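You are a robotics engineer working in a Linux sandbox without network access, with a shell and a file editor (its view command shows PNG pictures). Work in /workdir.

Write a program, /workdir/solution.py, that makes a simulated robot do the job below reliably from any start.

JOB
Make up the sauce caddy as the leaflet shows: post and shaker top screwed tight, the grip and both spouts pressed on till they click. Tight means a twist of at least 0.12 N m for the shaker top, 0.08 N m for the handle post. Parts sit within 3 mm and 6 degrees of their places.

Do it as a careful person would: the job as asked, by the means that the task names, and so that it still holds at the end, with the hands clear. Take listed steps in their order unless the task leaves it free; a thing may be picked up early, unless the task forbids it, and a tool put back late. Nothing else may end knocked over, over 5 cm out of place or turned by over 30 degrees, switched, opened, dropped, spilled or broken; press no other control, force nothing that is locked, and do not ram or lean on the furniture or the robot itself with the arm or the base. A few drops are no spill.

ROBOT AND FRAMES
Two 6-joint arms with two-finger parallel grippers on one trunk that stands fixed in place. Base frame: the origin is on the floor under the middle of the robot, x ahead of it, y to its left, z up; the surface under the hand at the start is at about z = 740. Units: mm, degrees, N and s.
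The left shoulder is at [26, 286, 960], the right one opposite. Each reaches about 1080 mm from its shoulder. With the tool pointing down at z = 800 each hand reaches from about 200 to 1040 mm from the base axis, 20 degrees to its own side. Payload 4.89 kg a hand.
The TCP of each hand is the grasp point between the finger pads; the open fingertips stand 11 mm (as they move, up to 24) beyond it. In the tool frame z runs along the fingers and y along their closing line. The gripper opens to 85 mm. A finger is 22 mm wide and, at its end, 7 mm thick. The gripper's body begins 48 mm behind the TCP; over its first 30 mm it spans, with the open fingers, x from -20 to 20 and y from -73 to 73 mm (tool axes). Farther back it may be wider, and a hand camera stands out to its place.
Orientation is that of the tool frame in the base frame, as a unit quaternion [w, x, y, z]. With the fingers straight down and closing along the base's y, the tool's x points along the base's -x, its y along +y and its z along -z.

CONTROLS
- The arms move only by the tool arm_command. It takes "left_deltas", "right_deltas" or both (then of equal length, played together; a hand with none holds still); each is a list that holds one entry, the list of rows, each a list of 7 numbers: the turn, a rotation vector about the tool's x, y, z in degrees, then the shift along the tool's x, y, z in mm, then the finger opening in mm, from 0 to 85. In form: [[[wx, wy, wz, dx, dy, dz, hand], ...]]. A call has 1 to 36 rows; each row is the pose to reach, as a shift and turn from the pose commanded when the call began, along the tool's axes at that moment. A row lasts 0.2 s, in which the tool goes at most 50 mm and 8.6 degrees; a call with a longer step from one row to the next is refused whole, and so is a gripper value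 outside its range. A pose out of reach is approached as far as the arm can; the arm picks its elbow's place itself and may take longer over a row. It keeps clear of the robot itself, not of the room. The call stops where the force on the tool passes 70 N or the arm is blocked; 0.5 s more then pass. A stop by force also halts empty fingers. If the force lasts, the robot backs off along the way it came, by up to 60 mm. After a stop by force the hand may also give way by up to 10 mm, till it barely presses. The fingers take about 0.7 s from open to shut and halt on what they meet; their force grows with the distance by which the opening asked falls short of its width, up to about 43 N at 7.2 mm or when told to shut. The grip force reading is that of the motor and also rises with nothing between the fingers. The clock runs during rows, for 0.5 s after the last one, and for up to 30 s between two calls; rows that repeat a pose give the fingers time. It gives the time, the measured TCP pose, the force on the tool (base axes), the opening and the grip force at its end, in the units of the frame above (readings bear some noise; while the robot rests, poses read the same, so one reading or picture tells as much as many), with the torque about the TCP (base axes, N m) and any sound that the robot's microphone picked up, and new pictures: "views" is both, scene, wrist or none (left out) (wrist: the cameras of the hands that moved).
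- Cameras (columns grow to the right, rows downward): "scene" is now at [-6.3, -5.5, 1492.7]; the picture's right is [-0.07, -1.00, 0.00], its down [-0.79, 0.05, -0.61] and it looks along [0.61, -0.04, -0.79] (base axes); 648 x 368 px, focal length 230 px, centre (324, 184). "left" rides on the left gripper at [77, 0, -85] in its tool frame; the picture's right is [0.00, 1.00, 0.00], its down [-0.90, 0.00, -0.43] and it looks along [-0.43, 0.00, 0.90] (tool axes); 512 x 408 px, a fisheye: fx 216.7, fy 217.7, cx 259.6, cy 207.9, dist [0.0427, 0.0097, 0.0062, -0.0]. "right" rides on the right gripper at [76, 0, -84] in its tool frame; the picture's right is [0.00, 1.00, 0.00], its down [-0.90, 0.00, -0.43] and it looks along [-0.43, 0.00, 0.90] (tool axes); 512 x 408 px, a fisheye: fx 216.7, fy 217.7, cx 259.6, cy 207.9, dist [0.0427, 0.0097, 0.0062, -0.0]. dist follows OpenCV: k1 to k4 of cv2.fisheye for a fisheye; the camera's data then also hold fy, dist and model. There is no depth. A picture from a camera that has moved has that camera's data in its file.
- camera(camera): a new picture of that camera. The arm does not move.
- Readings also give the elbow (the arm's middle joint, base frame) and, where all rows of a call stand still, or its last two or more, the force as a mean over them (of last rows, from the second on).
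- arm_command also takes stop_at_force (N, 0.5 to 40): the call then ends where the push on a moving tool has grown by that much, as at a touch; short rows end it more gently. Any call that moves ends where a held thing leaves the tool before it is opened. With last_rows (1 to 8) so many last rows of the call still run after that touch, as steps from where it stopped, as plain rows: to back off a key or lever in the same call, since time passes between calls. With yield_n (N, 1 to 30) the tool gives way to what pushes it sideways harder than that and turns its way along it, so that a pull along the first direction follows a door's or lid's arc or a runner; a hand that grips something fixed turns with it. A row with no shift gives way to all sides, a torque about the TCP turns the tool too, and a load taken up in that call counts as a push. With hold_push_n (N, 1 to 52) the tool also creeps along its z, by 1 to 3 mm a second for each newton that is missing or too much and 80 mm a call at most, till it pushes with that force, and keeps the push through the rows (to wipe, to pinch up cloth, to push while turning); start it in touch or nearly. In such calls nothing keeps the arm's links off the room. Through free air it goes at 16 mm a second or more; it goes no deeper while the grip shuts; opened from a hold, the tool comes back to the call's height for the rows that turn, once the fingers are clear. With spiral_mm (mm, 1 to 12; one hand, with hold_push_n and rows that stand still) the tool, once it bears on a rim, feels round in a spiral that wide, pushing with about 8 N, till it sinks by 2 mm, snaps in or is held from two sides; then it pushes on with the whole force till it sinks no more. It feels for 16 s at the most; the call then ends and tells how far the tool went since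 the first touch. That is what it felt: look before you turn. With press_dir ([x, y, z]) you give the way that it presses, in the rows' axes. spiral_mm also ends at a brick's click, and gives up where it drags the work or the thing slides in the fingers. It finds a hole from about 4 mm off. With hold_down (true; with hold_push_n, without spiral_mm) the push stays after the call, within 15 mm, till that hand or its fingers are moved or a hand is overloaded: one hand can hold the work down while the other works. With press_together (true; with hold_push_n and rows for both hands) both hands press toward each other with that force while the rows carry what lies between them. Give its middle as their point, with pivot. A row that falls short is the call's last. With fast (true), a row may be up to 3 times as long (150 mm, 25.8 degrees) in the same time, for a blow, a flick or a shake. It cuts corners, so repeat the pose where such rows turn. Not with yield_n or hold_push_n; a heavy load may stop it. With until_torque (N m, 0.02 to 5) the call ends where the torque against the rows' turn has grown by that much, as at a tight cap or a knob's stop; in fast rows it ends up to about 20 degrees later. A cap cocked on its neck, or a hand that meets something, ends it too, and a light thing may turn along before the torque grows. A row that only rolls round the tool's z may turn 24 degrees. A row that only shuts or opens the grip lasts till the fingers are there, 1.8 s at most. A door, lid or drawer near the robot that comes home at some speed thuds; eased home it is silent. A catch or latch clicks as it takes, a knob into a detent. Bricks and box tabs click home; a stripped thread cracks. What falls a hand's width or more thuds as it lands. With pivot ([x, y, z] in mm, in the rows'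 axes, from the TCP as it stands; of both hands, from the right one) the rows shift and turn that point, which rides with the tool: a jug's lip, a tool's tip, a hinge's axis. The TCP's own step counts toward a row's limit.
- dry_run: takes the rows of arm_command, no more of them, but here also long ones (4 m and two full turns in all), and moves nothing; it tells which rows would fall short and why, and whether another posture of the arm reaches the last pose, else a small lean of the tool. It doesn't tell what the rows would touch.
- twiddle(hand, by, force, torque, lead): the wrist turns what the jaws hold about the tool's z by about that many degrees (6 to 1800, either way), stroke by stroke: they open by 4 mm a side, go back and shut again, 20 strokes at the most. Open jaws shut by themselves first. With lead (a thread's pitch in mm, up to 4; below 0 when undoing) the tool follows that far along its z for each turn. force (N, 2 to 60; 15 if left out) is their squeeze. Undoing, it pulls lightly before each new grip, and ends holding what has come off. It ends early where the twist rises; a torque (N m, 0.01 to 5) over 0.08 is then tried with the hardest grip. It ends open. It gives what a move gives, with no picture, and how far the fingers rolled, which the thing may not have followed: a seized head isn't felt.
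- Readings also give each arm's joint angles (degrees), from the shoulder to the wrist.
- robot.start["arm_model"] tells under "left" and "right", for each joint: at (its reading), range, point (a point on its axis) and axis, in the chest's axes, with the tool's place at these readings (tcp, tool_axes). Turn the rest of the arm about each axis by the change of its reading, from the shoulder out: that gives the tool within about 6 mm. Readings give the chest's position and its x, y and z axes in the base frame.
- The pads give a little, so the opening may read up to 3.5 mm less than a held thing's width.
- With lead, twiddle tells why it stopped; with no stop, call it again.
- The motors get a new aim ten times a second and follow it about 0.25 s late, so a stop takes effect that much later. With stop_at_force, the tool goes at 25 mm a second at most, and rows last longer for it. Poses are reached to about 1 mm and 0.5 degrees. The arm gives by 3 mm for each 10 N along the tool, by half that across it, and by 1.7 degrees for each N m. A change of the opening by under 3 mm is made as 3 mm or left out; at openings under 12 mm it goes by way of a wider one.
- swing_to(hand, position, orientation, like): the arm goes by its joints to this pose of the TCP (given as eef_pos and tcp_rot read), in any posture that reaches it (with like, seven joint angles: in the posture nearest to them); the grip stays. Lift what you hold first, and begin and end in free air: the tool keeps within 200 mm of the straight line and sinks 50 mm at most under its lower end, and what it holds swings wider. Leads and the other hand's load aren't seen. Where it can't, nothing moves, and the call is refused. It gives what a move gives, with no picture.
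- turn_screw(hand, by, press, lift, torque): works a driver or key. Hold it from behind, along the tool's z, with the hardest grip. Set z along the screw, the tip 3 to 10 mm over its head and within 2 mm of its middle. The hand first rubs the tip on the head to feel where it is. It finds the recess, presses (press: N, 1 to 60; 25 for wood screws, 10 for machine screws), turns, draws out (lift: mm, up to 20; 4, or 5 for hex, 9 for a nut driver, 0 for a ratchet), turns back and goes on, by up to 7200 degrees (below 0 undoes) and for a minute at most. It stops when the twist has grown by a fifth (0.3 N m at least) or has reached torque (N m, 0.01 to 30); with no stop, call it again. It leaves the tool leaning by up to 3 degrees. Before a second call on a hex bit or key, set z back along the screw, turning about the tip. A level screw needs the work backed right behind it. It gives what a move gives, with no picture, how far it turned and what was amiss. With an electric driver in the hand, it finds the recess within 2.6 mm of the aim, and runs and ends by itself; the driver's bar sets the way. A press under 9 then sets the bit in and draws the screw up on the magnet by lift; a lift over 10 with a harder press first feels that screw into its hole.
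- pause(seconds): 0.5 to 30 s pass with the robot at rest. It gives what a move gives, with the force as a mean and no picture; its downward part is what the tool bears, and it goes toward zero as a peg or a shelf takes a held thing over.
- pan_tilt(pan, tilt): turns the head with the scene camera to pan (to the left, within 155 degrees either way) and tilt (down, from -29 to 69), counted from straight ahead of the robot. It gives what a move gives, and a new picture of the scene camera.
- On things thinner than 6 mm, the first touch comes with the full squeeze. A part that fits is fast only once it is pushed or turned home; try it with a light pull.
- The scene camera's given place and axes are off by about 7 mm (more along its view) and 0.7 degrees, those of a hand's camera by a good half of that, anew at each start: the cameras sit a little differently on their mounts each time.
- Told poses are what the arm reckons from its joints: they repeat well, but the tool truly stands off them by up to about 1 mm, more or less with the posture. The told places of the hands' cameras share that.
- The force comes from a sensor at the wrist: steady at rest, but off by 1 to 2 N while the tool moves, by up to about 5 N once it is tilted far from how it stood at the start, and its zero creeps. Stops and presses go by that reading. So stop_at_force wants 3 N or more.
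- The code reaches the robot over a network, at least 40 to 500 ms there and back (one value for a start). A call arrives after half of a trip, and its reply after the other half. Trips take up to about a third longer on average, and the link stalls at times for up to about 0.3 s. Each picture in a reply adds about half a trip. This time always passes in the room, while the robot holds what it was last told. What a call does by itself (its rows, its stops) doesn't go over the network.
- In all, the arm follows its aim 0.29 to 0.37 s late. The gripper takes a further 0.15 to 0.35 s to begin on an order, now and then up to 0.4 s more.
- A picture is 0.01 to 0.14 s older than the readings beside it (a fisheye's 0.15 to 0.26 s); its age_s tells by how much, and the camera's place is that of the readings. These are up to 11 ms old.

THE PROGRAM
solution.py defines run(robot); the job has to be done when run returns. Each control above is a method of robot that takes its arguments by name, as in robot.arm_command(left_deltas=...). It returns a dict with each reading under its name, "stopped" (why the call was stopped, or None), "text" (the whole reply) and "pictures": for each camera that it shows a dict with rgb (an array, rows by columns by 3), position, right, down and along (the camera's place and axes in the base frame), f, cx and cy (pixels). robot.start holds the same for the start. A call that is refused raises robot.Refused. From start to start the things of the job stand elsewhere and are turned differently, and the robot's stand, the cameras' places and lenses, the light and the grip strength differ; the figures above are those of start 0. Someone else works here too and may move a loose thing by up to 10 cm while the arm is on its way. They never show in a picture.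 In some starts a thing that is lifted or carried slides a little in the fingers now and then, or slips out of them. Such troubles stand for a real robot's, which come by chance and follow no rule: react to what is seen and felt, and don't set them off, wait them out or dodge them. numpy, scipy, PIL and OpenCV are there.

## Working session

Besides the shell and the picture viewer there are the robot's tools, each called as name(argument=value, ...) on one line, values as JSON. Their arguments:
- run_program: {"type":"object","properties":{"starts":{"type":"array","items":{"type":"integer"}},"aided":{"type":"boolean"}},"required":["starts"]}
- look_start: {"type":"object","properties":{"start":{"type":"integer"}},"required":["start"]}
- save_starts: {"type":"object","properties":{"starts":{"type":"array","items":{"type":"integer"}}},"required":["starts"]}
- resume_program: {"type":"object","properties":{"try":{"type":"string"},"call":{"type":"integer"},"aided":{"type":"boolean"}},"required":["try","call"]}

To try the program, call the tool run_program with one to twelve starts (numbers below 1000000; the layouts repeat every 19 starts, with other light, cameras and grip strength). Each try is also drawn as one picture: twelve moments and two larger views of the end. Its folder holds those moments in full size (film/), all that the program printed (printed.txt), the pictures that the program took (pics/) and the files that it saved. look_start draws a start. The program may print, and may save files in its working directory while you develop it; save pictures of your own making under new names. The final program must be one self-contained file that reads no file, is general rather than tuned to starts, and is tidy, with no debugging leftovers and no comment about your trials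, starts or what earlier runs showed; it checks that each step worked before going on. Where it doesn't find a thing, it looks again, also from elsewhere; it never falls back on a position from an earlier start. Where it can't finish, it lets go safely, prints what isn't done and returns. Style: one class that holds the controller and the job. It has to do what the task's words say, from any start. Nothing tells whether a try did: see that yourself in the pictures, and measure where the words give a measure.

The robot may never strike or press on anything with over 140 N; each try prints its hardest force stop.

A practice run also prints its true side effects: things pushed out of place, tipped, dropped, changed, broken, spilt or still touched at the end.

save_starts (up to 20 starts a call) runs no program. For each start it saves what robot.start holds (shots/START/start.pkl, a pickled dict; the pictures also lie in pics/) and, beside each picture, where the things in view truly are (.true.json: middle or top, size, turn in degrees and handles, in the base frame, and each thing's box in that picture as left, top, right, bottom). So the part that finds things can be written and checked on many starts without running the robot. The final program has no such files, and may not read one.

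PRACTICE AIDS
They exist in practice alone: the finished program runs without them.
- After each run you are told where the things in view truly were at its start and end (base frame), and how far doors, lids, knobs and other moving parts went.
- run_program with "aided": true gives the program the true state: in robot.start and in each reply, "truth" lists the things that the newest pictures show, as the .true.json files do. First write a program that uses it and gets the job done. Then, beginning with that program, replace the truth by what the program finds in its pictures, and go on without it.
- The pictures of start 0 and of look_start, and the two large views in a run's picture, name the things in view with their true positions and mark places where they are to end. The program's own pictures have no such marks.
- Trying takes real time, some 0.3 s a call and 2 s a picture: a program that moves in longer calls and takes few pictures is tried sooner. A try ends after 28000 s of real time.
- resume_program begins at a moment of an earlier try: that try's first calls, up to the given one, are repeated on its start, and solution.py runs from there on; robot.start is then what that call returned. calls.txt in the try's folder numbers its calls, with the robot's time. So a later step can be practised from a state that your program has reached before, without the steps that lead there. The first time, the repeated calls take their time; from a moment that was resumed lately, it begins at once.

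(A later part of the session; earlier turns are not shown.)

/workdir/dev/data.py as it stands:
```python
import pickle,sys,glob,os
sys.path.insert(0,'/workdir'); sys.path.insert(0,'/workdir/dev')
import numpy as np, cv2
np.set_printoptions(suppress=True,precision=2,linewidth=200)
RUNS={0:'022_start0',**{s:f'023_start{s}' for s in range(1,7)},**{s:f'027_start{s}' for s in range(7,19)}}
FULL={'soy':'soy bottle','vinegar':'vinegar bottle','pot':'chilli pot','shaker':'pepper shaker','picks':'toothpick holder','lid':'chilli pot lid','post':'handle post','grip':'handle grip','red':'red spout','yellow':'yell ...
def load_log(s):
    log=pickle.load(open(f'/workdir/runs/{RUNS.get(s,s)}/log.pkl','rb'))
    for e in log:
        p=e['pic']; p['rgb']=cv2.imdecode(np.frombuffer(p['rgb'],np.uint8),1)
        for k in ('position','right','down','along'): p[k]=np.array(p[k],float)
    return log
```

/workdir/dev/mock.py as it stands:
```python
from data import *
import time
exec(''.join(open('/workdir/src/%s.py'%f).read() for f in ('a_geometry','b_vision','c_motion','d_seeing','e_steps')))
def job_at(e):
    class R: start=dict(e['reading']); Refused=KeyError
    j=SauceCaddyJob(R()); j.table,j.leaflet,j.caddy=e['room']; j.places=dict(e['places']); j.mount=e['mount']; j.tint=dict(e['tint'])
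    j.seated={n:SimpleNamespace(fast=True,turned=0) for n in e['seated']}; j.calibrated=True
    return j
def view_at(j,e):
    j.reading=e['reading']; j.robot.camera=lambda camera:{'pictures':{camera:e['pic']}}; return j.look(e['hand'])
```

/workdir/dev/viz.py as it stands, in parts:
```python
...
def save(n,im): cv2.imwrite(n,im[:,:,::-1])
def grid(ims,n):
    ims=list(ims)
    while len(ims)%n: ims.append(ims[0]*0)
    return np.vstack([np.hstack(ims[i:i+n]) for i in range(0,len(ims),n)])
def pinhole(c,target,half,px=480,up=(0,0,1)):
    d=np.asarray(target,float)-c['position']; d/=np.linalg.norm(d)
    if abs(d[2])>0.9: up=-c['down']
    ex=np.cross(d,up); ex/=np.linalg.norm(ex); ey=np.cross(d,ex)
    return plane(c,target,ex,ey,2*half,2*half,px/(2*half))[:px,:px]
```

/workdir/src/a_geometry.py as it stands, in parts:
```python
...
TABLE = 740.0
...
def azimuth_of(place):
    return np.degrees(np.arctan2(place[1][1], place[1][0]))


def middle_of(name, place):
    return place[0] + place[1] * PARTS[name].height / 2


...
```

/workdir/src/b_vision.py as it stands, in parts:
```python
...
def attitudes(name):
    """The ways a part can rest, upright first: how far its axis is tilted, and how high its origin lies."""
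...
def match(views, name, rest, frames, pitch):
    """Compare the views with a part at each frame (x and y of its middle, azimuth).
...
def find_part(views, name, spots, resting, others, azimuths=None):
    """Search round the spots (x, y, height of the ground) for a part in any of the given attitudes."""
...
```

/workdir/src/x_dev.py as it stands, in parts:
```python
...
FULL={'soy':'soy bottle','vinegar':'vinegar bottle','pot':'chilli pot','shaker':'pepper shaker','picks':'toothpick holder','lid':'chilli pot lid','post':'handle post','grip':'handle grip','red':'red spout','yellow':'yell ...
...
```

run_program(starts=[27,28,30,31,32,33,35,36], aided=true)

```text
start 27: the program ran to its end; ended at 1552 s after 832 calls; force stops 0; side effects: sc picks on the floor; picture: runs/036_start27/film.png
truly, at the start (base frame, mm): wooden caddy middle [515.0, 19.0, 761.0], turned 174.0 degrees; soy bottle middle [367.0, -341.0, 794.0], turned -60.0 degrees; vinegar bottle middle [630.0, -293.0, 799.0], turned -113.0 degrees; chilli pot middle [332.0, 167.0, 766.0], turned -17.0 degrees; pepper shaker middle [449.0, -154.0, 776.0], turned -11.0 degrees; toothpick holder middle [396.0, 295.0, 776.0], turned 145.0 degrees; chilli pot lid middle [522.0, -129.0, 754.0], turned 176.0 degrees; handle post middle [333.0, 52.0, 751.0], turned 157.0 degrees; handle grip middle [438.0, 161.0, 753.0], turned -53.0 degrees; red spout middle [392.0, -145.0, 756.0], turned -73.0 degrees; yellow spout middle [550.0, 137.0, 756.0], turned -82.0 degrees; shaker top middle [538.0, 263.0, 749.0], turned -150.0 degrees; door lever middle [826.0, 511.0, 1021.0], turned to -0.0 degrees (shut 0.0, open 40.0); caddy leaflet middle [716.0, 45.0, 883.0], turned -90.0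 degrees; clay lid middle [545.0, -463.0, 754.0], turned -90.0 degrees; tea strainer middle [545.0, -550.0, 765.0], turned -90.0 degrees
truly, at the end (base frame, mm): wooden caddy middle [514.0, 17.0, 761.0], turned 173.0 degrees; soy bottle middle [578.0, -20.0, 804.0], turned -149.0 degrees; vinegar bottle middle [443.0, -4.0, 809.0], turned -118.0 degrees; chilli pot middle [584.0, 40.0, 776.0], turned 88.0 degrees; pepper shaker middle [518.0, 47.0, 786.0], turned -172.0 degrees; toothpick holder middle [743.0, 1397.0, 16.0], turned 66.0 degrees; chilli pot lid middle [608.0, -104.0, 754.0], turned -96.0 degrees; handle post middle [511.0, -12.0, 843.0], turned -35.0 degrees; handle grip middle [511.0, -12.0, 918.0], turned -142.0 degrees; red spout middle [578.0, -20.0, 865.0], turned -120.0 degrees; yellow spout middle [443.0, -4.0, 875.0], turned -163.0 degrees; shaker top middle [538.0, 263.0, 749.0], turned -150.0 degrees; tea strainer middle [545.0, -550.0, 765.0], turned -90.0 degrees; tea tray middle [360.0, -605.0, 747.0], turned 0.0 degrees; clay lid middle [545.0, -463.0, 754.0], turned -90.0 degrees; clay cup middle [545.0, -636.0, 765.0], turned -90.0 degrees
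truly, parts that move: door lever turns from 0 (shut) to 40 (open) degrees: -0 at the start, -0 to -0 on the way, -0 at the end
DROP vinegar from [ 502.5 -148.7  102.2] call 235
Setback: dropped.
  in aim vinegar 237 right [ 502.4 -148.7  975.    44.8    0.3] []
  true vinegar [463.0, -246.0, 761.0] 90 | seen [ 462.5 -246.8  761. ] 90
Setback: the yellow spout is not where it was.
  in fetch yellow 363 left [549.7 137.4 806.5   0.    0. ] ['snap']
DROP picks from [379.4  72.8  51.8] call 526
Setback: dropped.
  in aim picks 528 left [379.7  78.1 856.6  90.3 -12. ] ['thud']
  true picks [743.0, 1397.0, 16.0] 90 | seen -
Setback: not in sight: toothpick holder.
  in survey 589 left [379.2  22.3 956.3  49.9   0. ] ['thud']
  true picks [743.0, 1397.0, 16.0] 90 | seen -
Setback: not in sight: toothpick holder.
  in survey 649 right [367.3 -73.9 956.7  49.9   0.1] ['thud']
  true picks [743.0, 1397.0, 16.0] 90 | seen -
Setback: not in sight: toothpick holder.
  in survey 707 left [592.1 -24.5 926.6  25.1  -0.1] ['thud']
  true picks [743.0, 1397.0, 16.0] 90 | seen -
Setback: not in sight: toothpick holder.
  in survey 770 right [367.7 -74.5 956.3  50.2   0. ] ['thud']
  true picks [743.0, 1397.0, 16.0] 90 | seen -
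Setback: not in sight: toothpick holder.
  in survey 828 left [500.4  69.4 919.5  50.  -12.2] ['thud']
Not done: toothpick holder, shaker top, chilli pot lid.
cpu 81 pecks {'grip': 3, 'red': 4}

start 28: the program ran to its end; ended at 1008 s after 523 calls; force stops 0; side effects: none; picture: runs/036_start28/film.png
truly, at the start (base frame, mm): wooden caddy middle [645.0, -20.0, 761.0], turned -88.0 degrees; soy bottle middle [537.0, -180.0, 794.0], turned -22.0 degrees; vinegar bottle middle [794.0, -224.0, 799.0], turned 75.0 degrees; chilli pot middle [640.0, 194.0, 766.0], turned 12.0 degrees; pepper shaker middle [676.0, 293.0, 776.0], turned -73.0 degrees; toothpick holder middle [515.0, -328.0, 776.0], turned 154.0 degrees; chilli pot lid middle [658.0, -286.0, 754.0], turned -114.0 degrees; handle post middle [501.0, -30.0, 751.0], turned -137.0 degrees; handle grip middle [491.0, 50.0, 753.0], turned -134.0 degrees; red spout middle [451.0, -199.0, 756.0], turned 52.0 degrees; yellow spout middle [446.0, -111.0, 756.0], turned 65.0 degrees; shaker top middle [464.0, 117.0, 749.0], turned 136.0 degrees; clay lid middle [645.0, -463.0, 754.0], turned -90.0 degrees; tea strainer middle [645.0, -550.0, 765.0], turned -90.0 degrees; caddy leaflet middle [810.0, 82.0, 883.0], turned -92.0 degrees; light switch rocker middle [886.0, 150.0, 1243.0], turned to 7.0 degrees (shut -7.0, open 7.0)
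truly, at the end (base frame, mm): wooden caddy middle [647.0, -20.0, 761.0], turned -90.0 degrees; soy bottle middle [677.0, 38.0, 812.0], turned -162.0 degrees; vinegar bottle middle [794.0, -224.0, 799.0], turned 75.0 degrees; chilli pot middle [640.0, 194.0, 766.0], turned 12.0 degrees; pepper shaker middle [676.0, 293.0, 776.0], turned -73.0 degrees; toothpick holder middle [515.0, -328.0, 776.0], turned 154.0 degrees; chilli pot lid middle [658.0, -286.0, 754.0], turned -114.0 degrees; handle post middle [677.0, -19.0, 843.0], turned -136.0 degrees; handle grip middle [677.0, -19.0, 918.0], turned 135.0 degrees; red spout middle [451.0, -199.0, 756.0], turned 52.0 degrees; yellow spout middle [446.0, -111.0, 756.0], turned 65.0 degrees; shaker top middle [464.0, 117.0, 749.0], turned 136.0 degrees; tea tray middle [460.0, -605.0, 747.0], turned 0.0 degrees; tea strainer middle [645.0, -550.0, 765.0], turned -90.0 degrees; clay lid middle [645.0, -463.0, 754.0], turned -90.0 degrees; clay cup middle [645.0, -636.0, 765.0], turned -90.0 degrees
truly, parts that move: light switch rocker turns from -7 (shut) to 7 (open) degrees: 7 at the start, 7 to 7 on the way, 7 at the end; door lever turns from 0 (shut) to 40 (open) degrees: -0 at the start, -0 to -0 on the way, -0 at the end
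DROP soy from [676.4  48.7  55. ] call 217
Setback: dropped.
  in aim soy 219 left [676.4  49.1 918.3 -45.2  -0. ] []
  true soy [677.0, 38.0, 812.0] 14 | seen -
Setback: not in sight: soy bottle.
  in survey 279 right [ 544.7 -152.1  926.9   49.6    0. ] []
  true soy [677.0, 38.0, 812.0] 14 | seen -
Setback: not in sight: soy bottle.
  in survey 339 right [ 545.3 -116.4  927.1   49.7   -0.1] []
  true soy [677.0, 38.0, 812.0] 14 | seen -
Setback: not in sight: soy bottle.
  in survey 399 right [ 546.5 -109.8  926.    50.2    0.4] []
  true soy [677.0, 38.0, 812.0] 14 | seen -
Setback: not in sight: soy bottle.
  in survey 459 right [ 544.7 -152.3  927.    49.8    0.1] []
  true soy [677.0, 38.0, 812.0] 14 | seen -
Setback: not in sight: soy bottle.
  in survey 519 right [ 546.  -116.7  926.5   50.2    0.1] []
Not done: soy bottle, vinegar bottle, red spout, yellow spout, chilli pot, pepper shaker, toothpick holder, shaker top, chilli pot lid.
cpu 67 pecks {'grip': 5}

start 30: the program ran to its end; ended at 1208 s after 783 calls; force stops 0; side effects: none; picture: runs/036_start30/film.png
truly, at the start (base frame, mm): wooden caddy middle [712.0, -25.0, 761.0], turned -99.0 degrees; soy bottle middle [706.0, -222.0, 794.0], turned 75.0 degrees; vinegar bottle middle [585.0, -216.0, 799.0], turned 179.0 degrees; chilli pot middle [631.0, 223.0, 766.0], turned 61.0 degrees; pepper shaker middle [766.0, 194.0, 776.0], turned 173.0 degrees; toothpick holder middle [593.0, 64.0, 776.0], turned -73.0 degrees; chilli pot lid middle [570.0, -350.0, 754.0], turned 126.0 degrees; handle post middle [539.0, -48.0, 750.0], turned -131.0 degrees; handle grip middle [868.0, -278.0, 753.0], turned -28.0 degrees; red spout middle [697.0, -295.0, 756.0], turned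 -166.0 degrees; yellow spout middle [734.0, 134.0, 756.0], turned -51.0 degrees; shaker top middle [706.0, 199.0, 749.0], turned 120.0 degrees; clay lid middle [745.0, -513.0, 754.0], turned -90.0 degrees; tea strainer middle [745.0, -600.0, 765.0], turned -90.0 degrees; tea tray middle [560.0, -655.0, 747.0], turned 0.0 degrees; clay cup middle [745.0, -686.0, 765.0], turned -90.0 degrees
truly, at the end (base frame, mm): wooden caddy middle [713.0, -25.0, 761.0], turned -100.0 degrees; soy bottle middle [755.0, 37.0, 804.0], turned 34.0 degrees; vinegar bottle middle [730.0, -96.0, 809.0], turned 134.0 degrees; chilli pot middle [696.0, 47.0, 776.0], turned -74.0 degrees; pepper shaker middle [683.0, -19.0, 786.0], turned 18.0 degrees; toothpick holder middle [593.0, 64.0, 776.0], turned -73.0 degrees; chilli pot lid middle [570.0, -350.0, 754.0], turned 126.0 degrees; handle post middle [742.0, -30.0, 843.0], turned -48.0 degrees; handle grip middle [742.0, -30.0, 918.0], turned -118.0 degrees; red spout middle [755.0, 37.0, 865.0], turned 127.0 degrees; yellow spout middle [730.0, -96.0, 875.0], turned -51.0 degrees; shaker top middle [706.0, 199.0, 749.0], turned 120.0 degrees; tea tray middle [560.0, -655.0, 747.0], turned 0.0 degrees; tea strainer middle [745.0, -600.0, 765.0], turned -90.0 degrees; clay lid middle [745.0, -513.0, 754.0], turned -90.0 degrees
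truly, parts that move: light switch rocker turns from -7 (shut) to 7 (open) degrees: 7 at the start, 7 to 7 on the way, 7 at the end; door lever turns from 0 (shut) to 40 (open) degrees: -0 at the start, -0 to -0 on the way, -0 at the end
DROP soy from [ 705.9 -222.   101.7] call 217
Setback: dropped.
  in aim soy 219 right [ 706.  -222.   965.6   89.6    0.2] ['thud']
  true soy [707.0, -222.0, 794.0] 0 | seen [ 706.8 -222.8  794. ] 0
DROP red from [ 613.2 -197.8  181.9] call 324
Setback: dropped.
  in aim red 326 right [ 613.3 -198.1  948.7   76.7    0.1] ['thud']
  true red [588.0, -160.0, 756.0] 0 | seen [ 587.5 -161.2  756.5] 0
DROP shaker from [682.7 -20.5  81.2] call 489
Setback: dropped.
  in aim shaker 491 left [680.  -16.3 885.6 -60.   12.2] []
  true shaker [683.0, -19.0, 786.0] 0 | seen -
Setback: not in sight: pepper shaker.
  in survey 547 right [ 596.5 -134.4  927.    49.7    0. ] []
  true shaker [683.0, -19.0, 786.0] 0 | seen -
Setback: not in sight: pepper shaker.
  in survey 605 left [742.4  12.9 956.1  75.2   0.1] []
  true shaker [683.0, -19.0, 786.0] 0 | seen -
Setback: not in sight: pepper shaker.
  in survey 663 left [742.2  -4.6 957.7  75.2   0. ] []
  true shaker [683.0, -19.0, 786.0] 0 | seen -
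Setback: not in sight: pepper shaker.
  in survey 721 left [753.1 -14.6 927.2  50.2   0. ] []
  true shaker [683.0, -19.0, 786.0] 0 | seen -
Setback: not in sight: pepper shaker.
  in survey 779 left [741.8  12.1 956.3  74.9   0.2] []
Not done: pepper shaker, toothpick holder, shaker top, chilli pot lid.
cpu 67 pecks {'grip': 4, 'red': 3, 'yellow': 5}

start 31: the program ran to its end; ended at 1238 s after 810 calls; force stops 0; side effects: none; picture: runs/036_start31/film.png
truly, at the start (base frame, mm): wooden caddy middle [681.0, -47.0, 761.0], turned -69.0 degrees; soy bottle middle [828.0, -299.0, 794.0], turned -172.0 degrees; vinegar bottle middle [639.0, -247.0, 799.0], turned -60.0 degrees; chilli pot middle [517.0, 216.0, 766.0], turned -105.0 degrees; pepper shaker middle [732.0, 190.0, 776.0], turned -51.0 degrees; toothpick holder middle [515.0, -80.0, 776.0], turned 84.0 degrees; chilli pot lid middle [509.0, 28.0, 754.0], turned -28.0 degrees; handle post middle [486.0, -251.0, 751.0], turned -57.0 degrees; handle grip middle [642.0, -355.0, 753.0], turned 129.0 degrees; red spout middle [619.0, 114.0, 756.0], turned -130.0 degrees; yellow spout middle [682.0, 262.0, 756.0], turned -60.0 degrees; shaker top middle [524.0, 287.0, 749.0], turned 58.0 degrees; caddy leaflet middle [866.0, 45.0, 883.0], turned -90.0 degrees; clay lid middle [695.0, -463.0, 754.0], turned -90.0 degrees; door lever middle [976.0, 511.0, 1021.0], turned to -0.0 degrees (shut 0.0, open 40.0); tea strainer middle [695.0, -550.0, 765.0], turned -90.0 degrees
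truly, at the end (base frame, mm): wooden caddy middle [685.0, -44.0, 761.0], turned -72.0 degrees; soy bottle middle [693.0, 30.0, 804.0], turned 174.0 degrees; vinegar bottle middle [734.0, -100.0, 809.0], turned -180.0 degrees; chilli pot middle [636.0, 11.0, 776.0], turned 151.0 degrees; pepper shaker middle [657.0, -52.0, 786.0], turned 85.0 degrees; toothpick holder middle [677.0, -119.0, 786.0], turned 29.0 degrees; chilli pot lid middle [636.0, 11.0, 809.0], turned -117.0 degrees; handle post middle [713.0, -35.0, 843.0], turned 87.0 degrees; handle grip middle [713.0, -35.0, 918.0], turned 80.0 degrees; red spout middle [693.0, 30.0, 865.0], turned 106.0 degrees; yellow spout middle [734.0, -100.0, 875.0], turned -179.0 degrees; shaker top middle [657.0, -52.0, 823.0], turned 104.0 degrees; tea tray middle [510.0, -605.0, 747.0], turned 0.0 degrees; tea strainer middle [695.0, -550.0, 765.0], turned -90.0 degrees; clay lid middle [695.0, -463.0, 754.0], turned -90.0 degrees; clay cup middle [695.0, -636.0, 765.0], turned -90.0 degrees
truly, parts that move: door lever turns from 0 (shut) to 40 (open) degrees: -0 at the start, -0 to -0 on the way, -0 at the end
DROP soy from [ 804.2 -243.5  222. ] call 216
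Setback: dropped.
  in aim soy 218 right [ 805.  -243.4 1085.5   70.2   -0.1] ['thud']
  true soy [696.0, -223.0, 763.0] 90 | seen [ 696.  -222.8  763. ] 90
  true soy [583.0, -170.0, 763.0] 90 | seen [ 584.2 -170.2  763. ] 90
DROP red from [620.1 114.8  22.5] call 403
Setback: dropped.
  in aim red 405 left [620.1 114.9 789.   90.1  -0.2] []
  true red [620.0, 114.0, 756.0] 0 | seen [619.5 115.5 756.5] 0
DROP picks from [ 642.7 -109.    81.8] call 601
Setback: dropped.
  in aim picks 603 left [ 642.6 -108.8  887.5    7.6    0.1] []
  true picks [643.0, -109.0, 806.0] 0 | seen [ 642.  -108.8  806. ] 0
The caddy is made up.
cpu 65 pecks {'post': 3, 'grip': 3, 'soy': 3, 'yellow': 7, 'top': 4}

start 32: the program ran to its end; ended at 1359 s after 802 calls; force stops 0; side effects: none; picture: runs/036_start32/film.png
truly, at the start (base frame, mm): wooden caddy middle [579.0, 52.0, 761.0], turned -103.0 degrees; soy bottle middle [450.0, -126.0, 794.0], turned -82.0 degrees; vinegar bottle middle [442.0, -223.0, 799.0], turned 180.0 degrees; chilli pot middle [493.0, 282.0, 766.0], turned 0.0 degrees; pepper shaker middle [505.0, 350.0, 776.0], turned -52.0 degrees; toothpick holder middle [453.0, 26.0, 776.0], turned -169.0 degrees; chilli pot lid middle [600.0, -230.0, 754.0], turned -106.0 degrees; handle post middle [675.0, -146.0, 751.0], turned 22.0 degrees; handle grip middle [372.0, -144.0, 753.0], turned -166.0 degrees; red spout middle [437.0, 108.0, 756.0], turned 96.0 degrees; yellow spout middle [451.0, -23.0, 756.0], turned -176.0 degrees; shaker top middle [440.0, 179.0, 749.0], turned 37.0 degrees; clay lid middle [595.0, -363.0, 754.0], turned -90.0 degrees; door lever middle [876.0, 611.0, 1021.0], turned to -0.0 degrees (shut 0.0, open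 40.0); tea strainer middle [595.0, -450.0, 765.0], turned -90.0 degrees; caddy leaflet middle [762.0, 132.0, 883.0], turned -89.0 degrees
truly, at the end (base frame, mm): wooden caddy middle [579.0, 52.0, 761.0], turned -104.0 degrees; soy bottle middle [626.0, 111.0, 804.0], turned -126.0 degrees; vinegar bottle middle [592.0, -21.0, 809.0], turned 136.0 degrees; chilli pot middle [566.0, 126.0, 776.0], turned 21.0 degrees; pepper shaker middle [550.0, 60.0, 786.0], turned 139.0 degrees; toothpick holder middle [534.0, -7.0, 786.0], turned 115.0 degrees; chilli pot lid middle [566.0, 125.0, 809.0], turned 153.0 degrees; handle post middle [609.0, 45.0, 843.0], turned -152.0 degrees; handle grip middle [609.0, 45.0, 918.0], turned 143.0 degrees; red spout middle [626.0, 111.0, 865.0], turned 81.0 degrees; yellow spout middle [592.0, -21.0, 875.0], turned 168.0 degrees; shaker top middle [550.0, 60.0, 823.0], turned 52.0 degrees; tea tray middle [410.0, -505.0, 747.0], turned 0.0 degrees; tea strainer middle [595.0, -450.0, 765.0], turned -90.0 degrees; clay cup middle [595.0, -536.0, 765.0], turned -90.0 degrees; clay teapot middle [624.0, -670.0, 776.0], turned -90.0 degrees
truly, parts that move: door lever turns from 0 (shut) to 40 (open) degrees: -0 at the start, -0 to -0 on the way, -0 at the end
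DROP post from [608.   45.7  67. ] call 88
Setback: dropped.
  in aim post 90 left [607.3  45.2 941.8   0.    0.2] []
Setback: the soy bottle slipped out of the fingers.
  in fetch soy 249 left [ 449.4 -126.   885.8   90.     0.1] []
  true soy [451.0, -126.0, 794.0] 0 | seen [ 451.2 -125.8  794. ] 0
Setback: the chilli pot slipped out of the fingers.
  in fetch pot 429 left [493.1 283.  814.8 119.7  -0.1] []
  true pot [511.0, 290.0, 766.0] 0 | seen [511.2 291.2 766. ] 0
DROP pot from [497.2 152.7  49.5] call 491
Setback: dropped.
  in aim pot 493 left [497.  152.3 842.6 -60.2  -0.3] []
  true pot [504.0, 156.0, 766.0] 0 | seen [503. 157. 766.] 0
DROP shaker from [516.8 273.2  81.2] call 575
Setback: dropped.
  in aim shaker 577 left [512.7 273.2 885.8  -4.9  11.9] ['thud']
  true shaker [517.0, 277.0, 776.0] 0 | seen [516.5 277.  776.5] 0
The caddy is made up.
cpu 67 pecks {'yellow': 3}

start 33: the program ran to its end; ended at 1287 s after 860 calls; force stops 0; side effects: sc picks on the floor; picture: runs/036_start33/film.png
truly, at the start (base frame, mm): wooden caddy middle [697.0, -89.0, 761.0], turned -95.0 degrees; soy bottle middle [574.0, -289.0, 794.0], turned 92.0 degrees; vinegar bottle middle [890.0, -311.0, 799.0], turned 106.0 degrees; chilli pot middle [654.0, 94.0, 766.0], turned 162.0 degrees; pepper shaker middle [513.0, 75.0, 776.0], turned -87.0 degrees; toothpick holder middle [547.0, 131.0, 776.0], turned 27.0 degrees; chilli pot lid middle [571.0, -365.0, 754.0], turned 166.0 degrees; handle post middle [736.0, -258.0, 751.0], turned 1.0 degrees; handle grip middle [697.0, -354.0, 753.0], turned 7.0 degrees; red spout middle [511.0, -178.0, 756.0], turned -164.0 degrees; yellow spout middle [580.0, -57.0, 756.0], turned 169.0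 degrees; shaker top middle [587.0, 224.0, 749.0], turned 99.0 degrees; clay lid middle [695.0, -513.0, 754.0], turned -90.0 degrees; tea strainer middle [695.0, -600.0, 765.0], turned -90.0 degrees; tea tray middle [510.0, -655.0, 747.0], turned 0.0 degrees; clay cup middle [695.0, -686.0, 765.0], turned -90.0 degrees
truly, at the end (base frame, mm): wooden caddy middle [700.0, -89.0, 761.0], turned -96.0 degrees; soy bottle middle [737.0, -25.0, 804.0], turned 47.0 degrees; vinegar bottle middle [722.0, -160.0, 809.0], turned 136.0 degrees; chilli pot middle [677.0, -20.0, 776.0], turned 28.0 degrees; pepper shaker middle [671.0, -86.0, 786.0], turned 123.0 degrees; toothpick holder middle [472.0, -251.0, 16.0], turned -130.0 degrees; chilli pot lid middle [571.0, -365.0, 754.0], turned 166.0 degrees; handle post middle [730.0, -92.0, 843.0], turned -170.0 degrees; handle grip middle [730.0, -92.0, 918.0], turned -85.0 degrees; red spout middle [737.0, -25.0, 865.0], turned 2.0 degrees; yellow spout middle [722.0, -160.0, 875.0], turned 123.0 degrees; shaker top middle [587.0, 224.0, 749.0], turned 99.0 degrees; tea tray middle [510.0, -655.0, 747.0], turned 0.0 degrees; tea strainer middle [695.0, -600.0, 765.0], turned -90.0 degrees; clay lid middle [695.0, -513.0, 754.0], turned -90.0 degrees; clay cup middle [695.0, -686.0, 765.0], turned -90.0 degrees
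truly, parts that move: light switch rocker turns from -7 (shut) to 7 (open) degrees: 7 at the start, 7 to 7 on the way, 7 at the end; door lever turns from 0 (shut) to 40 (open) degrees: -0 at the start, -0 to -0 on the way, -0 at the end
DROP grip from [ 661.5 -337.3   51.5] call 174
Setback: dropped.
  in aim grip 176 right [ 661.4 -337.1  823.7   84.4   -0.1] []
  true grip [660.0, -337.0, 753.0] 0 | seen [ 661.  -336.6  753. ] 0
DROP red from [637.9 -53.4 182.4] call 324
Setback: dropped.
  in aim red 326 left [637.8 -53.6 949.4  53.1   0.2] ['thud']
  true red [624.0, -63.0, 756.0] 0 | seen [622.8 -64.3 756.5] 0
Setback: the fingers met something over the red spout.
  in fetch red 380 left [621.3 -64.7 789.8  -0.3  12.2] ['thud']
  true red [624.0, -63.0, 756.0] 0 | seen [622.8 -64.3 756.5] 0
DROP picks from [ 588.  -117.2   49.8] call 566
Setback: dropped.
  in aim picks 568 left [ 588.1 -116.6  855.2   38.1    0. ] []
  true picks [472.0, -251.0, 16.0] 90 | seen -
Setback: not in sight: toothpick holder.
  in survey 624 right [ 596.9 -148.9  926.5   50.1    0.1] []
  true picks [472.0, -251.0, 16.0] 90 | seen -
Setback: not in sight: toothpick holder.
  in survey 684 right [603.  -82.8 926.5  50.1   0. ] []
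  true picks [472.0, -251.0, 16.0] 90 | seen -
Setback: not in sight: toothpick holder.
  in survey 740 right [ 723.5 -104.1  956.2   75.     0.1] []
  true picks [472.0, -251.0, 16.0] 90 | seen -
Setback: not in sight: toothpick holder.
  in survey 796 right [ 591.9 -203.3  926.2   50.3   -0.1] []
  true picks [472.0, -251.0, 16.0] 90 | seen -
Setback: not in sight: toothpick holder.
  in survey 856 right [603.1 -77.  926.4  49.7   0.3] []
Not done: toothpick holder, shaker top, chilli pot lid.
cpu 76 pecks {'post': 3, 'grip': 4, 'yellow': 4}

start 35: the program ran to its end; ended at 1434 s after 906 calls; force stops 0; side effects: none; picture: runs/036_start35/film.png
truly, at the start (base frame, mm): wooden caddy middle [687.0, -75.0, 761.0], turned -90.0 degrees; soy bottle middle [665.0, -254.0, 794.0], turned -48.0 degrees; vinegar bottle middle [784.0, -291.0, 799.0], turned -4.0 degrees; chilli pot middle [512.0, 62.0, 766.0], turned 92.0 degrees; pepper shaker middle [698.0, 109.0, 776.0], turned -89.0 degrees; toothpick holder middle [589.0, 89.0, 776.0], turned 100.0 degrees; chilli pot lid middle [866.0, -301.0, 754.0], turned 73.0 degrees; handle post middle [687.0, -382.0, 751.0], turned 34.0 degrees; handle grip middle [596.0, -391.0, 753.0], turned -95.0 degrees; red spout middle [515.0, -194.0, 756.0], turned 166.0 degrees; yellow spout middle [526.0, -136.0, 756.0], turned -53.0 degrees; shaker top middle [548.0, 161.0, 749.0], turned -84.0 degrees; caddy leaflet middle [852.0, -29.0, 883.0], turned -88.0 degrees; clay lid middle [695.0, -513.0, 754.0], turned -90.0 degrees; tea tray middle [510.0, -655.0, 747.0], turned 0.0 degrees; light switch rocker middle [935.0, 100.0, 1243.0], turned to 7.0 degrees (shut -7.0, open 7.0)
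truly, at the end (base frame, mm): wooden caddy middle [687.0, -75.0, 761.0], turned -90.0 degrees; soy bottle middle [718.0, -7.0, 804.0], turned -158.0 degrees; vinegar bottle middle [716.0, -142.0, 809.0], turned -139.0 degrees; chilli pot middle [512.0, 62.0, 766.0], turned 92.0 degrees; pepper shaker middle [698.0, 109.0, 776.0], turned -89.0 degrees; toothpick holder middle [589.0, 89.0, 776.0], turned 100.0 degrees; chilli pot lid middle [866.0, -301.0, 754.0], turned 73.0 degrees; handle post middle [717.0, -75.0, 843.0], turned 149.0 degrees; handle grip middle [717.0, -75.0, 918.0], turned 175.0 degrees; red spout middle [510.0, -152.0, 754.0], turned -171.0 degrees; yellow spout middle [527.0, -136.0, 756.0], turned -53.0 degrees; shaker top middle [548.0, 161.0, 749.0], turned -84.0 degrees; tea tray middle [510.0, -655.0, 747.0], turned 0.0 degrees; clay lid middle [695.0, -513.0, 754.0], turned -90.0 degrees; tea strainer middle [695.0, -600.0, 765.0], turned -90.0 degrees; clay cup middle [695.0, -686.0, 765.0], turned -90.0 degrees
truly, parts that move: light switch rocker turns from -7 (shut) to 7 (open) degrees: 7 at the start, 7 to 7 on the way, 7 at the end; door lever turns from 0 (shut) to 40 (open) degrees: -0 at the start, -0 to -0 on the way, -0 at the end
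DROP soy from [648.  -94.8  61.5] call 219
Setback: dropped.
  in aim soy 221 right [646.7 -93.9 925.3   2.9   0.5] []
  true soy [648.0, -94.0, 824.0] 0 | seen [647.5 -93.8 824. ] 0
DROP red from [ 516.9 -192.3   61.6] call 330
Setback: dropped.
  in aim red 332 right [ 517.  -192.3  828.5  120.3    0. ] []
  true red [507.0, -154.0, 754.0] 90 | seen [ 506.5 -162.   756.5] 0
Setback: the fingers closed to 36.3 mm, not on the red spout.
  in fetch red 387 left [ 511.6 -158.2  767.    45.2   -0.3] []
  true red [511.0, -155.0, 754.0] 90 | seen [ 509.5 -163.5  756.5] 0
Setback: the red spout did not go into its place.
  in aim red 535 right [716.3  -7.2 891.7  44.8  -0.1] []
  true red [512.0, -154.0, 754.0] 88 | seen [ 511.  -162.8  756.5] 0
Setback: the red spout did not go into its place.
  in aim red 687 right [717.5  -9.6 891.5  45.2  -0.1] []
  true red [512.0, -153.0, 754.0] 90 | seen [ 510.2 -162.   756.5] 0
Setback: the fingers closed to 30.7 mm, not on the red spout.
  in fetch red 745 right [ 513.2 -156.9  766.4   59.8   -0.4] []
  true red [511.0, -153.0, 754.0] 90 | seen [ 509.5 -161.2  756.5] 0
Setback: the red spout did not go into its place.
  in aim red 896 left [719.9 -11.6 892.2  45.    0.2] []
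Not done: red spout, yellow spout, chilli pot, pepper shaker, toothpick holder, shaker top, chilli pot lid.
cpu 53 pecks {'post': 6, 'red': 93}

start 36: the program ran to its end; ended at 1351 s after 914 calls; force stops 0; side effects: none; picture: runs/036_start36/film.png
truly, at the start (base frame, mm): wooden caddy middle [641.0, -78.0, 761.0], turned 3.0 degrees; soy bottle middle [533.0, 51.0, 794.0], turned -166.0 degrees; vinegar bottle middle [880.0, -123.0, 799.0], turned 163.0 degrees; chilli pot middle [576.0, 235.0, 766.0], turned -162.0 degrees; pepper shaker middle [684.0, 345.0, 776.0], turned -41.0 degrees; toothpick holder middle [567.0, 298.0, 776.0], turned 97.0 degrees; chilli pot lid middle [765.0, -230.0, 754.0], turned -108.0 degrees; handle post middle [489.0, -223.0, 746.0], turned -60.0 degrees; handle grip middle [656.0, 233.0, 753.0], turned -5.0 degrees; red spout middle [663.0, -223.0, 756.0], turned 73.0 degrees; yellow spout middle [500.0, 312.0, 756.0], turned 133.0 degrees; shaker top middle [576.0, 402.0, 749.0], turned -78.0 degrees; caddy leaflet middle [861.0, 157.0, 883.0], turned -90.0 degrees; tea strainer middle [695.0, -450.0, 765.0], turned -90.0 degrees; clay lid middle [695.0, -363.0, 754.0], turned -90.0 degrees; tea tray middle [510.0, -505.0, 747.0], turned 0.0 degrees
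truly, at the end (base frame, mm): wooden caddy middle [643.0, -76.0, 761.0], turned 3.0 degrees; soy bottle middle [574.0, -49.0, 804.0], turned 103.0 degrees; vinegar bottle middle [709.0, -42.0, 809.0], turned 76.0 degrees; chilli pot middle [499.0, 106.0, 766.0], turned 81.0 degrees; pepper shaker middle [644.0, -105.0, 786.0], turned -87.0 degrees; toothpick holder middle [712.0, -102.0, 786.0], turned 82.0 degrees; chilli pot lid middle [765.0, -230.0, 754.0], turned -108.0 degrees; handle post middle [641.0, -46.0, 843.0], turned 159.0 degrees; handle grip middle [641.0, -46.0, 918.0], turned -55.0 degrees; red spout middle [574.0, -49.0, 865.0], turned -17.0 degrees; yellow spout middle [709.0, -42.0, 875.0], turned -177.0 degrees; shaker top middle [481.0, 114.0, 801.0], turned 165.0 degrees; tea tray middle [510.0, -505.0, 747.0], turned 0.0 degrees; tea strainer middle [695.0, -450.0, 765.0], turned -90.0 degrees; clay cup middle [695.0, -536.0, 765.0], turned -90.0 degrees; clay lid middle [695.0, -363.0, 754.0], turned -90.0 degrees
truly, parts that move: light switch rocker turns from -7 (shut) to 7 (open) degrees: 7 at the start, 7 to 7 on the way, 7 at the end; door lever turns from 0 (shut) to 40 (open) degrees: -0 at the start, -0 to -0 on the way, -0 at the end
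DROP vinegar from [ 810.1 -121.8   41.1] call 222
Setback: dropped.
  in aim vinegar 224 right [ 807.1 -124.3  918.    29.9   11.7] []
  true vinegar [810.0, -123.0, 799.0] 0 | seen [ 810.8 -122.8  799. ] 0
DROP shaker from [547.7 -67.2 162.2] call 418
Setback: dropped.
  in aim shaker 420 left [545.8 -71.  966.6  49.3  11.9] ['thud']
  true shaker [466.0, -92.0, 758.0] 90 | seen [465.8 -92.  758. ] 90
DROP top from [574.5 -66.5 183.6] call 542
Setback: dropped.
  in aim top 544 left [574.6 -66.1 947.8 -34.6   0.2] ['thud']
  true top [572.0, -90.0, 811.0] 180 | seen [561.  -87.5 787.5] 90
  aside pot True [500.1 106.4 740. ]
Setback: the shaker top is not where it was.
  in stand top 610 left [572.4 -71.6 944.9  53.7  -0.3] []
  true top [481.0, 114.0, 801.0] 180 | seen -
  true pot [499.0, 106.0, 766.0] 0 | seen [498.6 107.2 766. ] 0
Setback: not in sight: shaker top.
  in survey 670 right [ 623.  -184.   927.3   49.8   -0.1] []
  true top [481.0, 114.0, 801.0] 180 | seen -
  true pot [499.0, 106.0, 766.0] 0 | seen [498.6 106.4 766. ] 0
Setback: not in sight: shaker top.
  in survey 730 right [ 497.  -124.   926.3   50.2    0.1] []
  true top [481.0, 114.0, 801.0] 180 | seen -
  true pot [499.0, 106.0, 766.0] 0 | seen [498.6 106.4 766. ] 0
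Setback: not in sight: shaker top.
  in survey 792 right [ 497.  -112.   926.8   49.9    0. ] []
  true top [481.0, 114.0, 801.0] 180 | seen -
  true pot [499.0, 106.0, 766.0] 0 | seen [498.6 106.4 766. ] 0
Setback: not in sight: shaker top.
  in survey 850 left [419.1 127.8 927.   50.2  -0.1] []
  true top [481.0, 114.0, 801.0] 180 | seen -
  true pot [499.0, 106.0, 766.0] 0 | seen [498.6 105.7 766. ] 0
Setback: not in sight: shaker top.
  in survey 910 right [ 497.6 -124.4  925.7   50.1    0.2] []
Not done: chilli pot, shaker top, chilli pot lid.
cpu 66 pecks {'post': 3, 'red': 3, 'yellow': 4}
```

```bash
cd /workdir/dev; cat > t7.py <<'E'
from mock import *
import mock
from viz import pinhole, save
import viz
ims=[]
for run,n,after in (('036_start35','red',332),('036_start30','shaker',491),('036_start28','soy',219)):
    log=load_log(run); es=[e for e in log if e['call']>after][:12]
    nxt=[e for e in log if e['call']>after][12]
    j=job_at(es[0]); vs=[view_at(j,e) for e in es]; t=es[-1]['truth'][FULL[n]]
    others={k:v for k,v in nxt['places'].items() if k!=n}
    c=np.array(t['centre']); print(run,n,t)
    for tilt,h in attitudes(n):
        g=TABLE if n=='red' else TABLE+10
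        sp=grid(c[0]+np.arange(-12,13,6),c[1]+np.arange(-12,13,6),g)
        r=find_part(vs,n,sp,[(tilt,h)],others); print('  ',round(tilt),middle_of(n,r.place),round(azimuth_of(r.place)),round(r.votes),np.array(r.shares))
        if tilt==0:
            for v in vs:
                m=match([v],n,(0,0,g),r.place[0][None]*[1,1,0],3); print('      ',m.votes,m.share,m.colour,end=';')
            print()
    es.sort(key=lambda e:np.linalg.norm(e['pic']['position']-c))
    for e in es[:6]:
        p=dict(e['pic']); p['model']='fisheye'; ims.append(pinhole(p,c,60,250))
save('/tmp/a.png',viz.grid(ims,6))
E
python3 t7.py
```

```text
036_start35 red {'name': 'red spout', 'centre': [507.0, -154.0, 754.0], 'size': [28.0, 28.0, 33.0], 'yaw': -166.0, 'tilt': 90, 'foot_top_z': [735.0, 773.0]}
   0 [ 507.  -161.5  756.5] 0 1901 [0.78 0.56]
       [277.49] [0.72] [0.8];       [241.91] [0.67] [0.77];       [167.1] [0.64] [0.76];       [0.] [0.] [0.5];       [0.] [0.] [0.5];       [88.56] [0.47] [0.64];       [251.62] [0.74] [0.84];       [260.63] [0.69] [0.78];       [174.08] [0.65] [0.77];       [224.05] [0.63] [0.73];       [0.] [0.] [0.5];       [215.66] [0.56] [0.67];
   90 [ 507.  -155.5  754. ] 103 1833 [0.84 0.61]
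   123 [ 505.5  -154.75  750.92] 131 1837 [0.79 0.63]
036_start30 shaker {'name': 'pepper shaker', 'centre': [683.0, -19.0, 786.0], 'size': [36.0, 36.0, 73.0], 'yaw': 18.0, 'tilt': 0, 'foot_top_z': [750.0, 823.0]}
   0 [682.25 -19.75 786.5 ] 0 1489 [ 0.24 -0.11]
       [259.62] [0.34] [0.89];       [135.9] [0.19] [0.81];       [223.23] [0.32] [0.84];       [219.15] [0.34] [0.82];       [43.83] [0.07] [0.66];       [129.44] [0.2] [0.76];       [248.37] [0.28] [0.9];       [101.85] [0.12] [0.81];       [159.25] [0.2] [0.85];       [-1.48] [-0.02] [0.54];       [0.] [0.] [0.5];       [-29.69] [-0.11] [0.51];
   90 [687.5   9.5 768. ] 81 -1668 [-0.23  0.08]
   180 [681.5 -20.5 786.5] 0 894 [ 0.14 -0.11]
036_start28 soy {'name': 'soy bottle', 'centre': [677.0, 38.0, 812.0], 'size': [46.0, 46.0, 108.0], 'yaw': -162.0, 'tilt': 14, 'foot_top_z': [753.0, 872.0]}
   0 [680.    41.75 804.  ] 0 2728 [0.32 0.  ]
       [330.64] [0.27] [0.62];       [-66.07] [-0.14] [0.37];       [389.12] [0.45] [0.71];       [480.06] [0.57] [0.7];       [467.98] [0.35] [0.48];       [284.36] [0.42] [0.5];       [308.49] [0.26] [0.62];       [-83.19] [-0.19] [0.36];       [391.55] [0.46] [0.71];       [217.37] [0.25] [0.6];       [7.62] [0.02] [0.34];       [0.] [0.] [0.5];
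   90 [708.5  47.  773. ] 180 1729 [0.23 0.  ]
```

View /tmp/a.png

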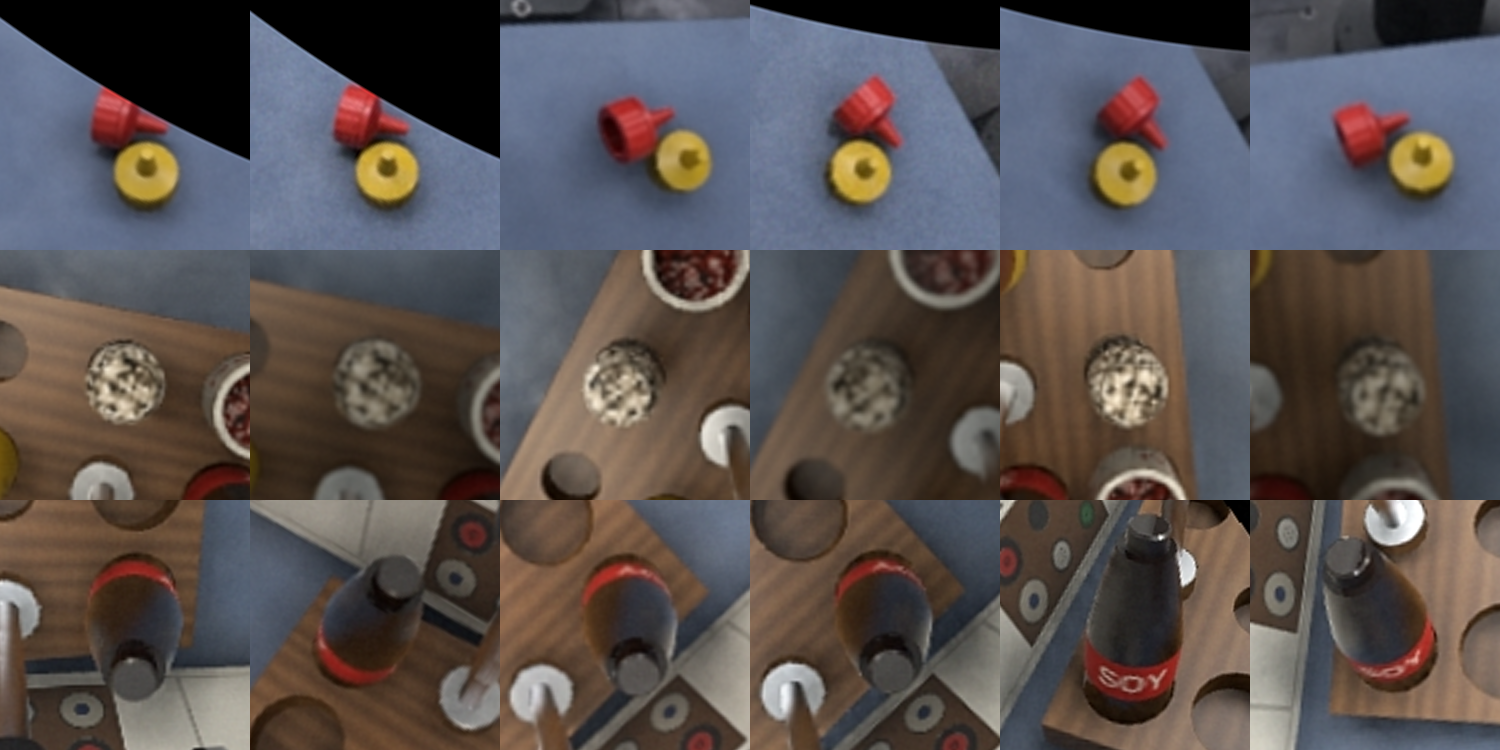

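```bash
cd /workdir; ls; ls src dev; wc -l src/*; cat build.sh; ls runs | tail -20
```

```text
build.sh
dev
pics
runs
shots
solution.py
src
start0
dev:
base.py
calib0.py
col.pkl
common.py
core0.py
core1.py
data.py
dbg1.py
e1.py
e10.py
e11.py
e12.py
e13.py
e2.py
e3.py
e4.py
e5.py
e6.py
e7.py
e8.py
e9.py
e_peck.py
e_self.py
ed.py
fitcaddy.py
m0.pkl
mock.py
mounts.pkl
prof.py
reg.py
self2.pkl
sheet.py
src_aided_backup
t1.py
t2.py
t3.py
t4.py
t5.py
t6.py
t7.py
t_aim.py
t_calib.py
t_col.py
t_conf.py
t_dbg.py
t_ov.py
t_parts.py
t_plan.py
t_plan2.py
t_probe.py
t_room.py
t_route.py
t_scat.py
t_self.py
t_self2.py
t_show.py
t_shows.py
t_soy.py
t_tune.py
tight.py
v1.py
v2.py
viz.py

src:
a_geometry.py
b_vision.py
c_motion.py
d_seeing.py
e_steps.py
x_dev.py
x_drop.py
x_exp.py
z_main.py
  304 src/a_geometry.py
  413 src/b_vision.py
  298 src/c_motion.py
  169 src/d_seeing.py
  262 src/e_steps.py
   64 src/x_dev.py
   25 src/x_drop.py
   23 src/x_exp.py
    4 src/z_main.py
 1562 total
#!/bin/sh
cd /workdir; tail=""; for f in ${@:-z_main}; do tail="$tail src/$f.py"; done
cat src/a_geometry.py src/b_vision.py src/c_motion.py src/d_seeing.py src/e_steps.py $tail > solution.py; python3 -c "import ast;ast.parse(open('solution.py').read())"; wc -l solution.py
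033_start23
033_start24
033_start25
033_start26
033_start29
033_start34
034_start34
035_start23
035_start25
035_start26
035_start29
035_start34
036_start27
036_start28
036_start30
036_start31
036_start32
036_start33
036_start35
036_start36
```

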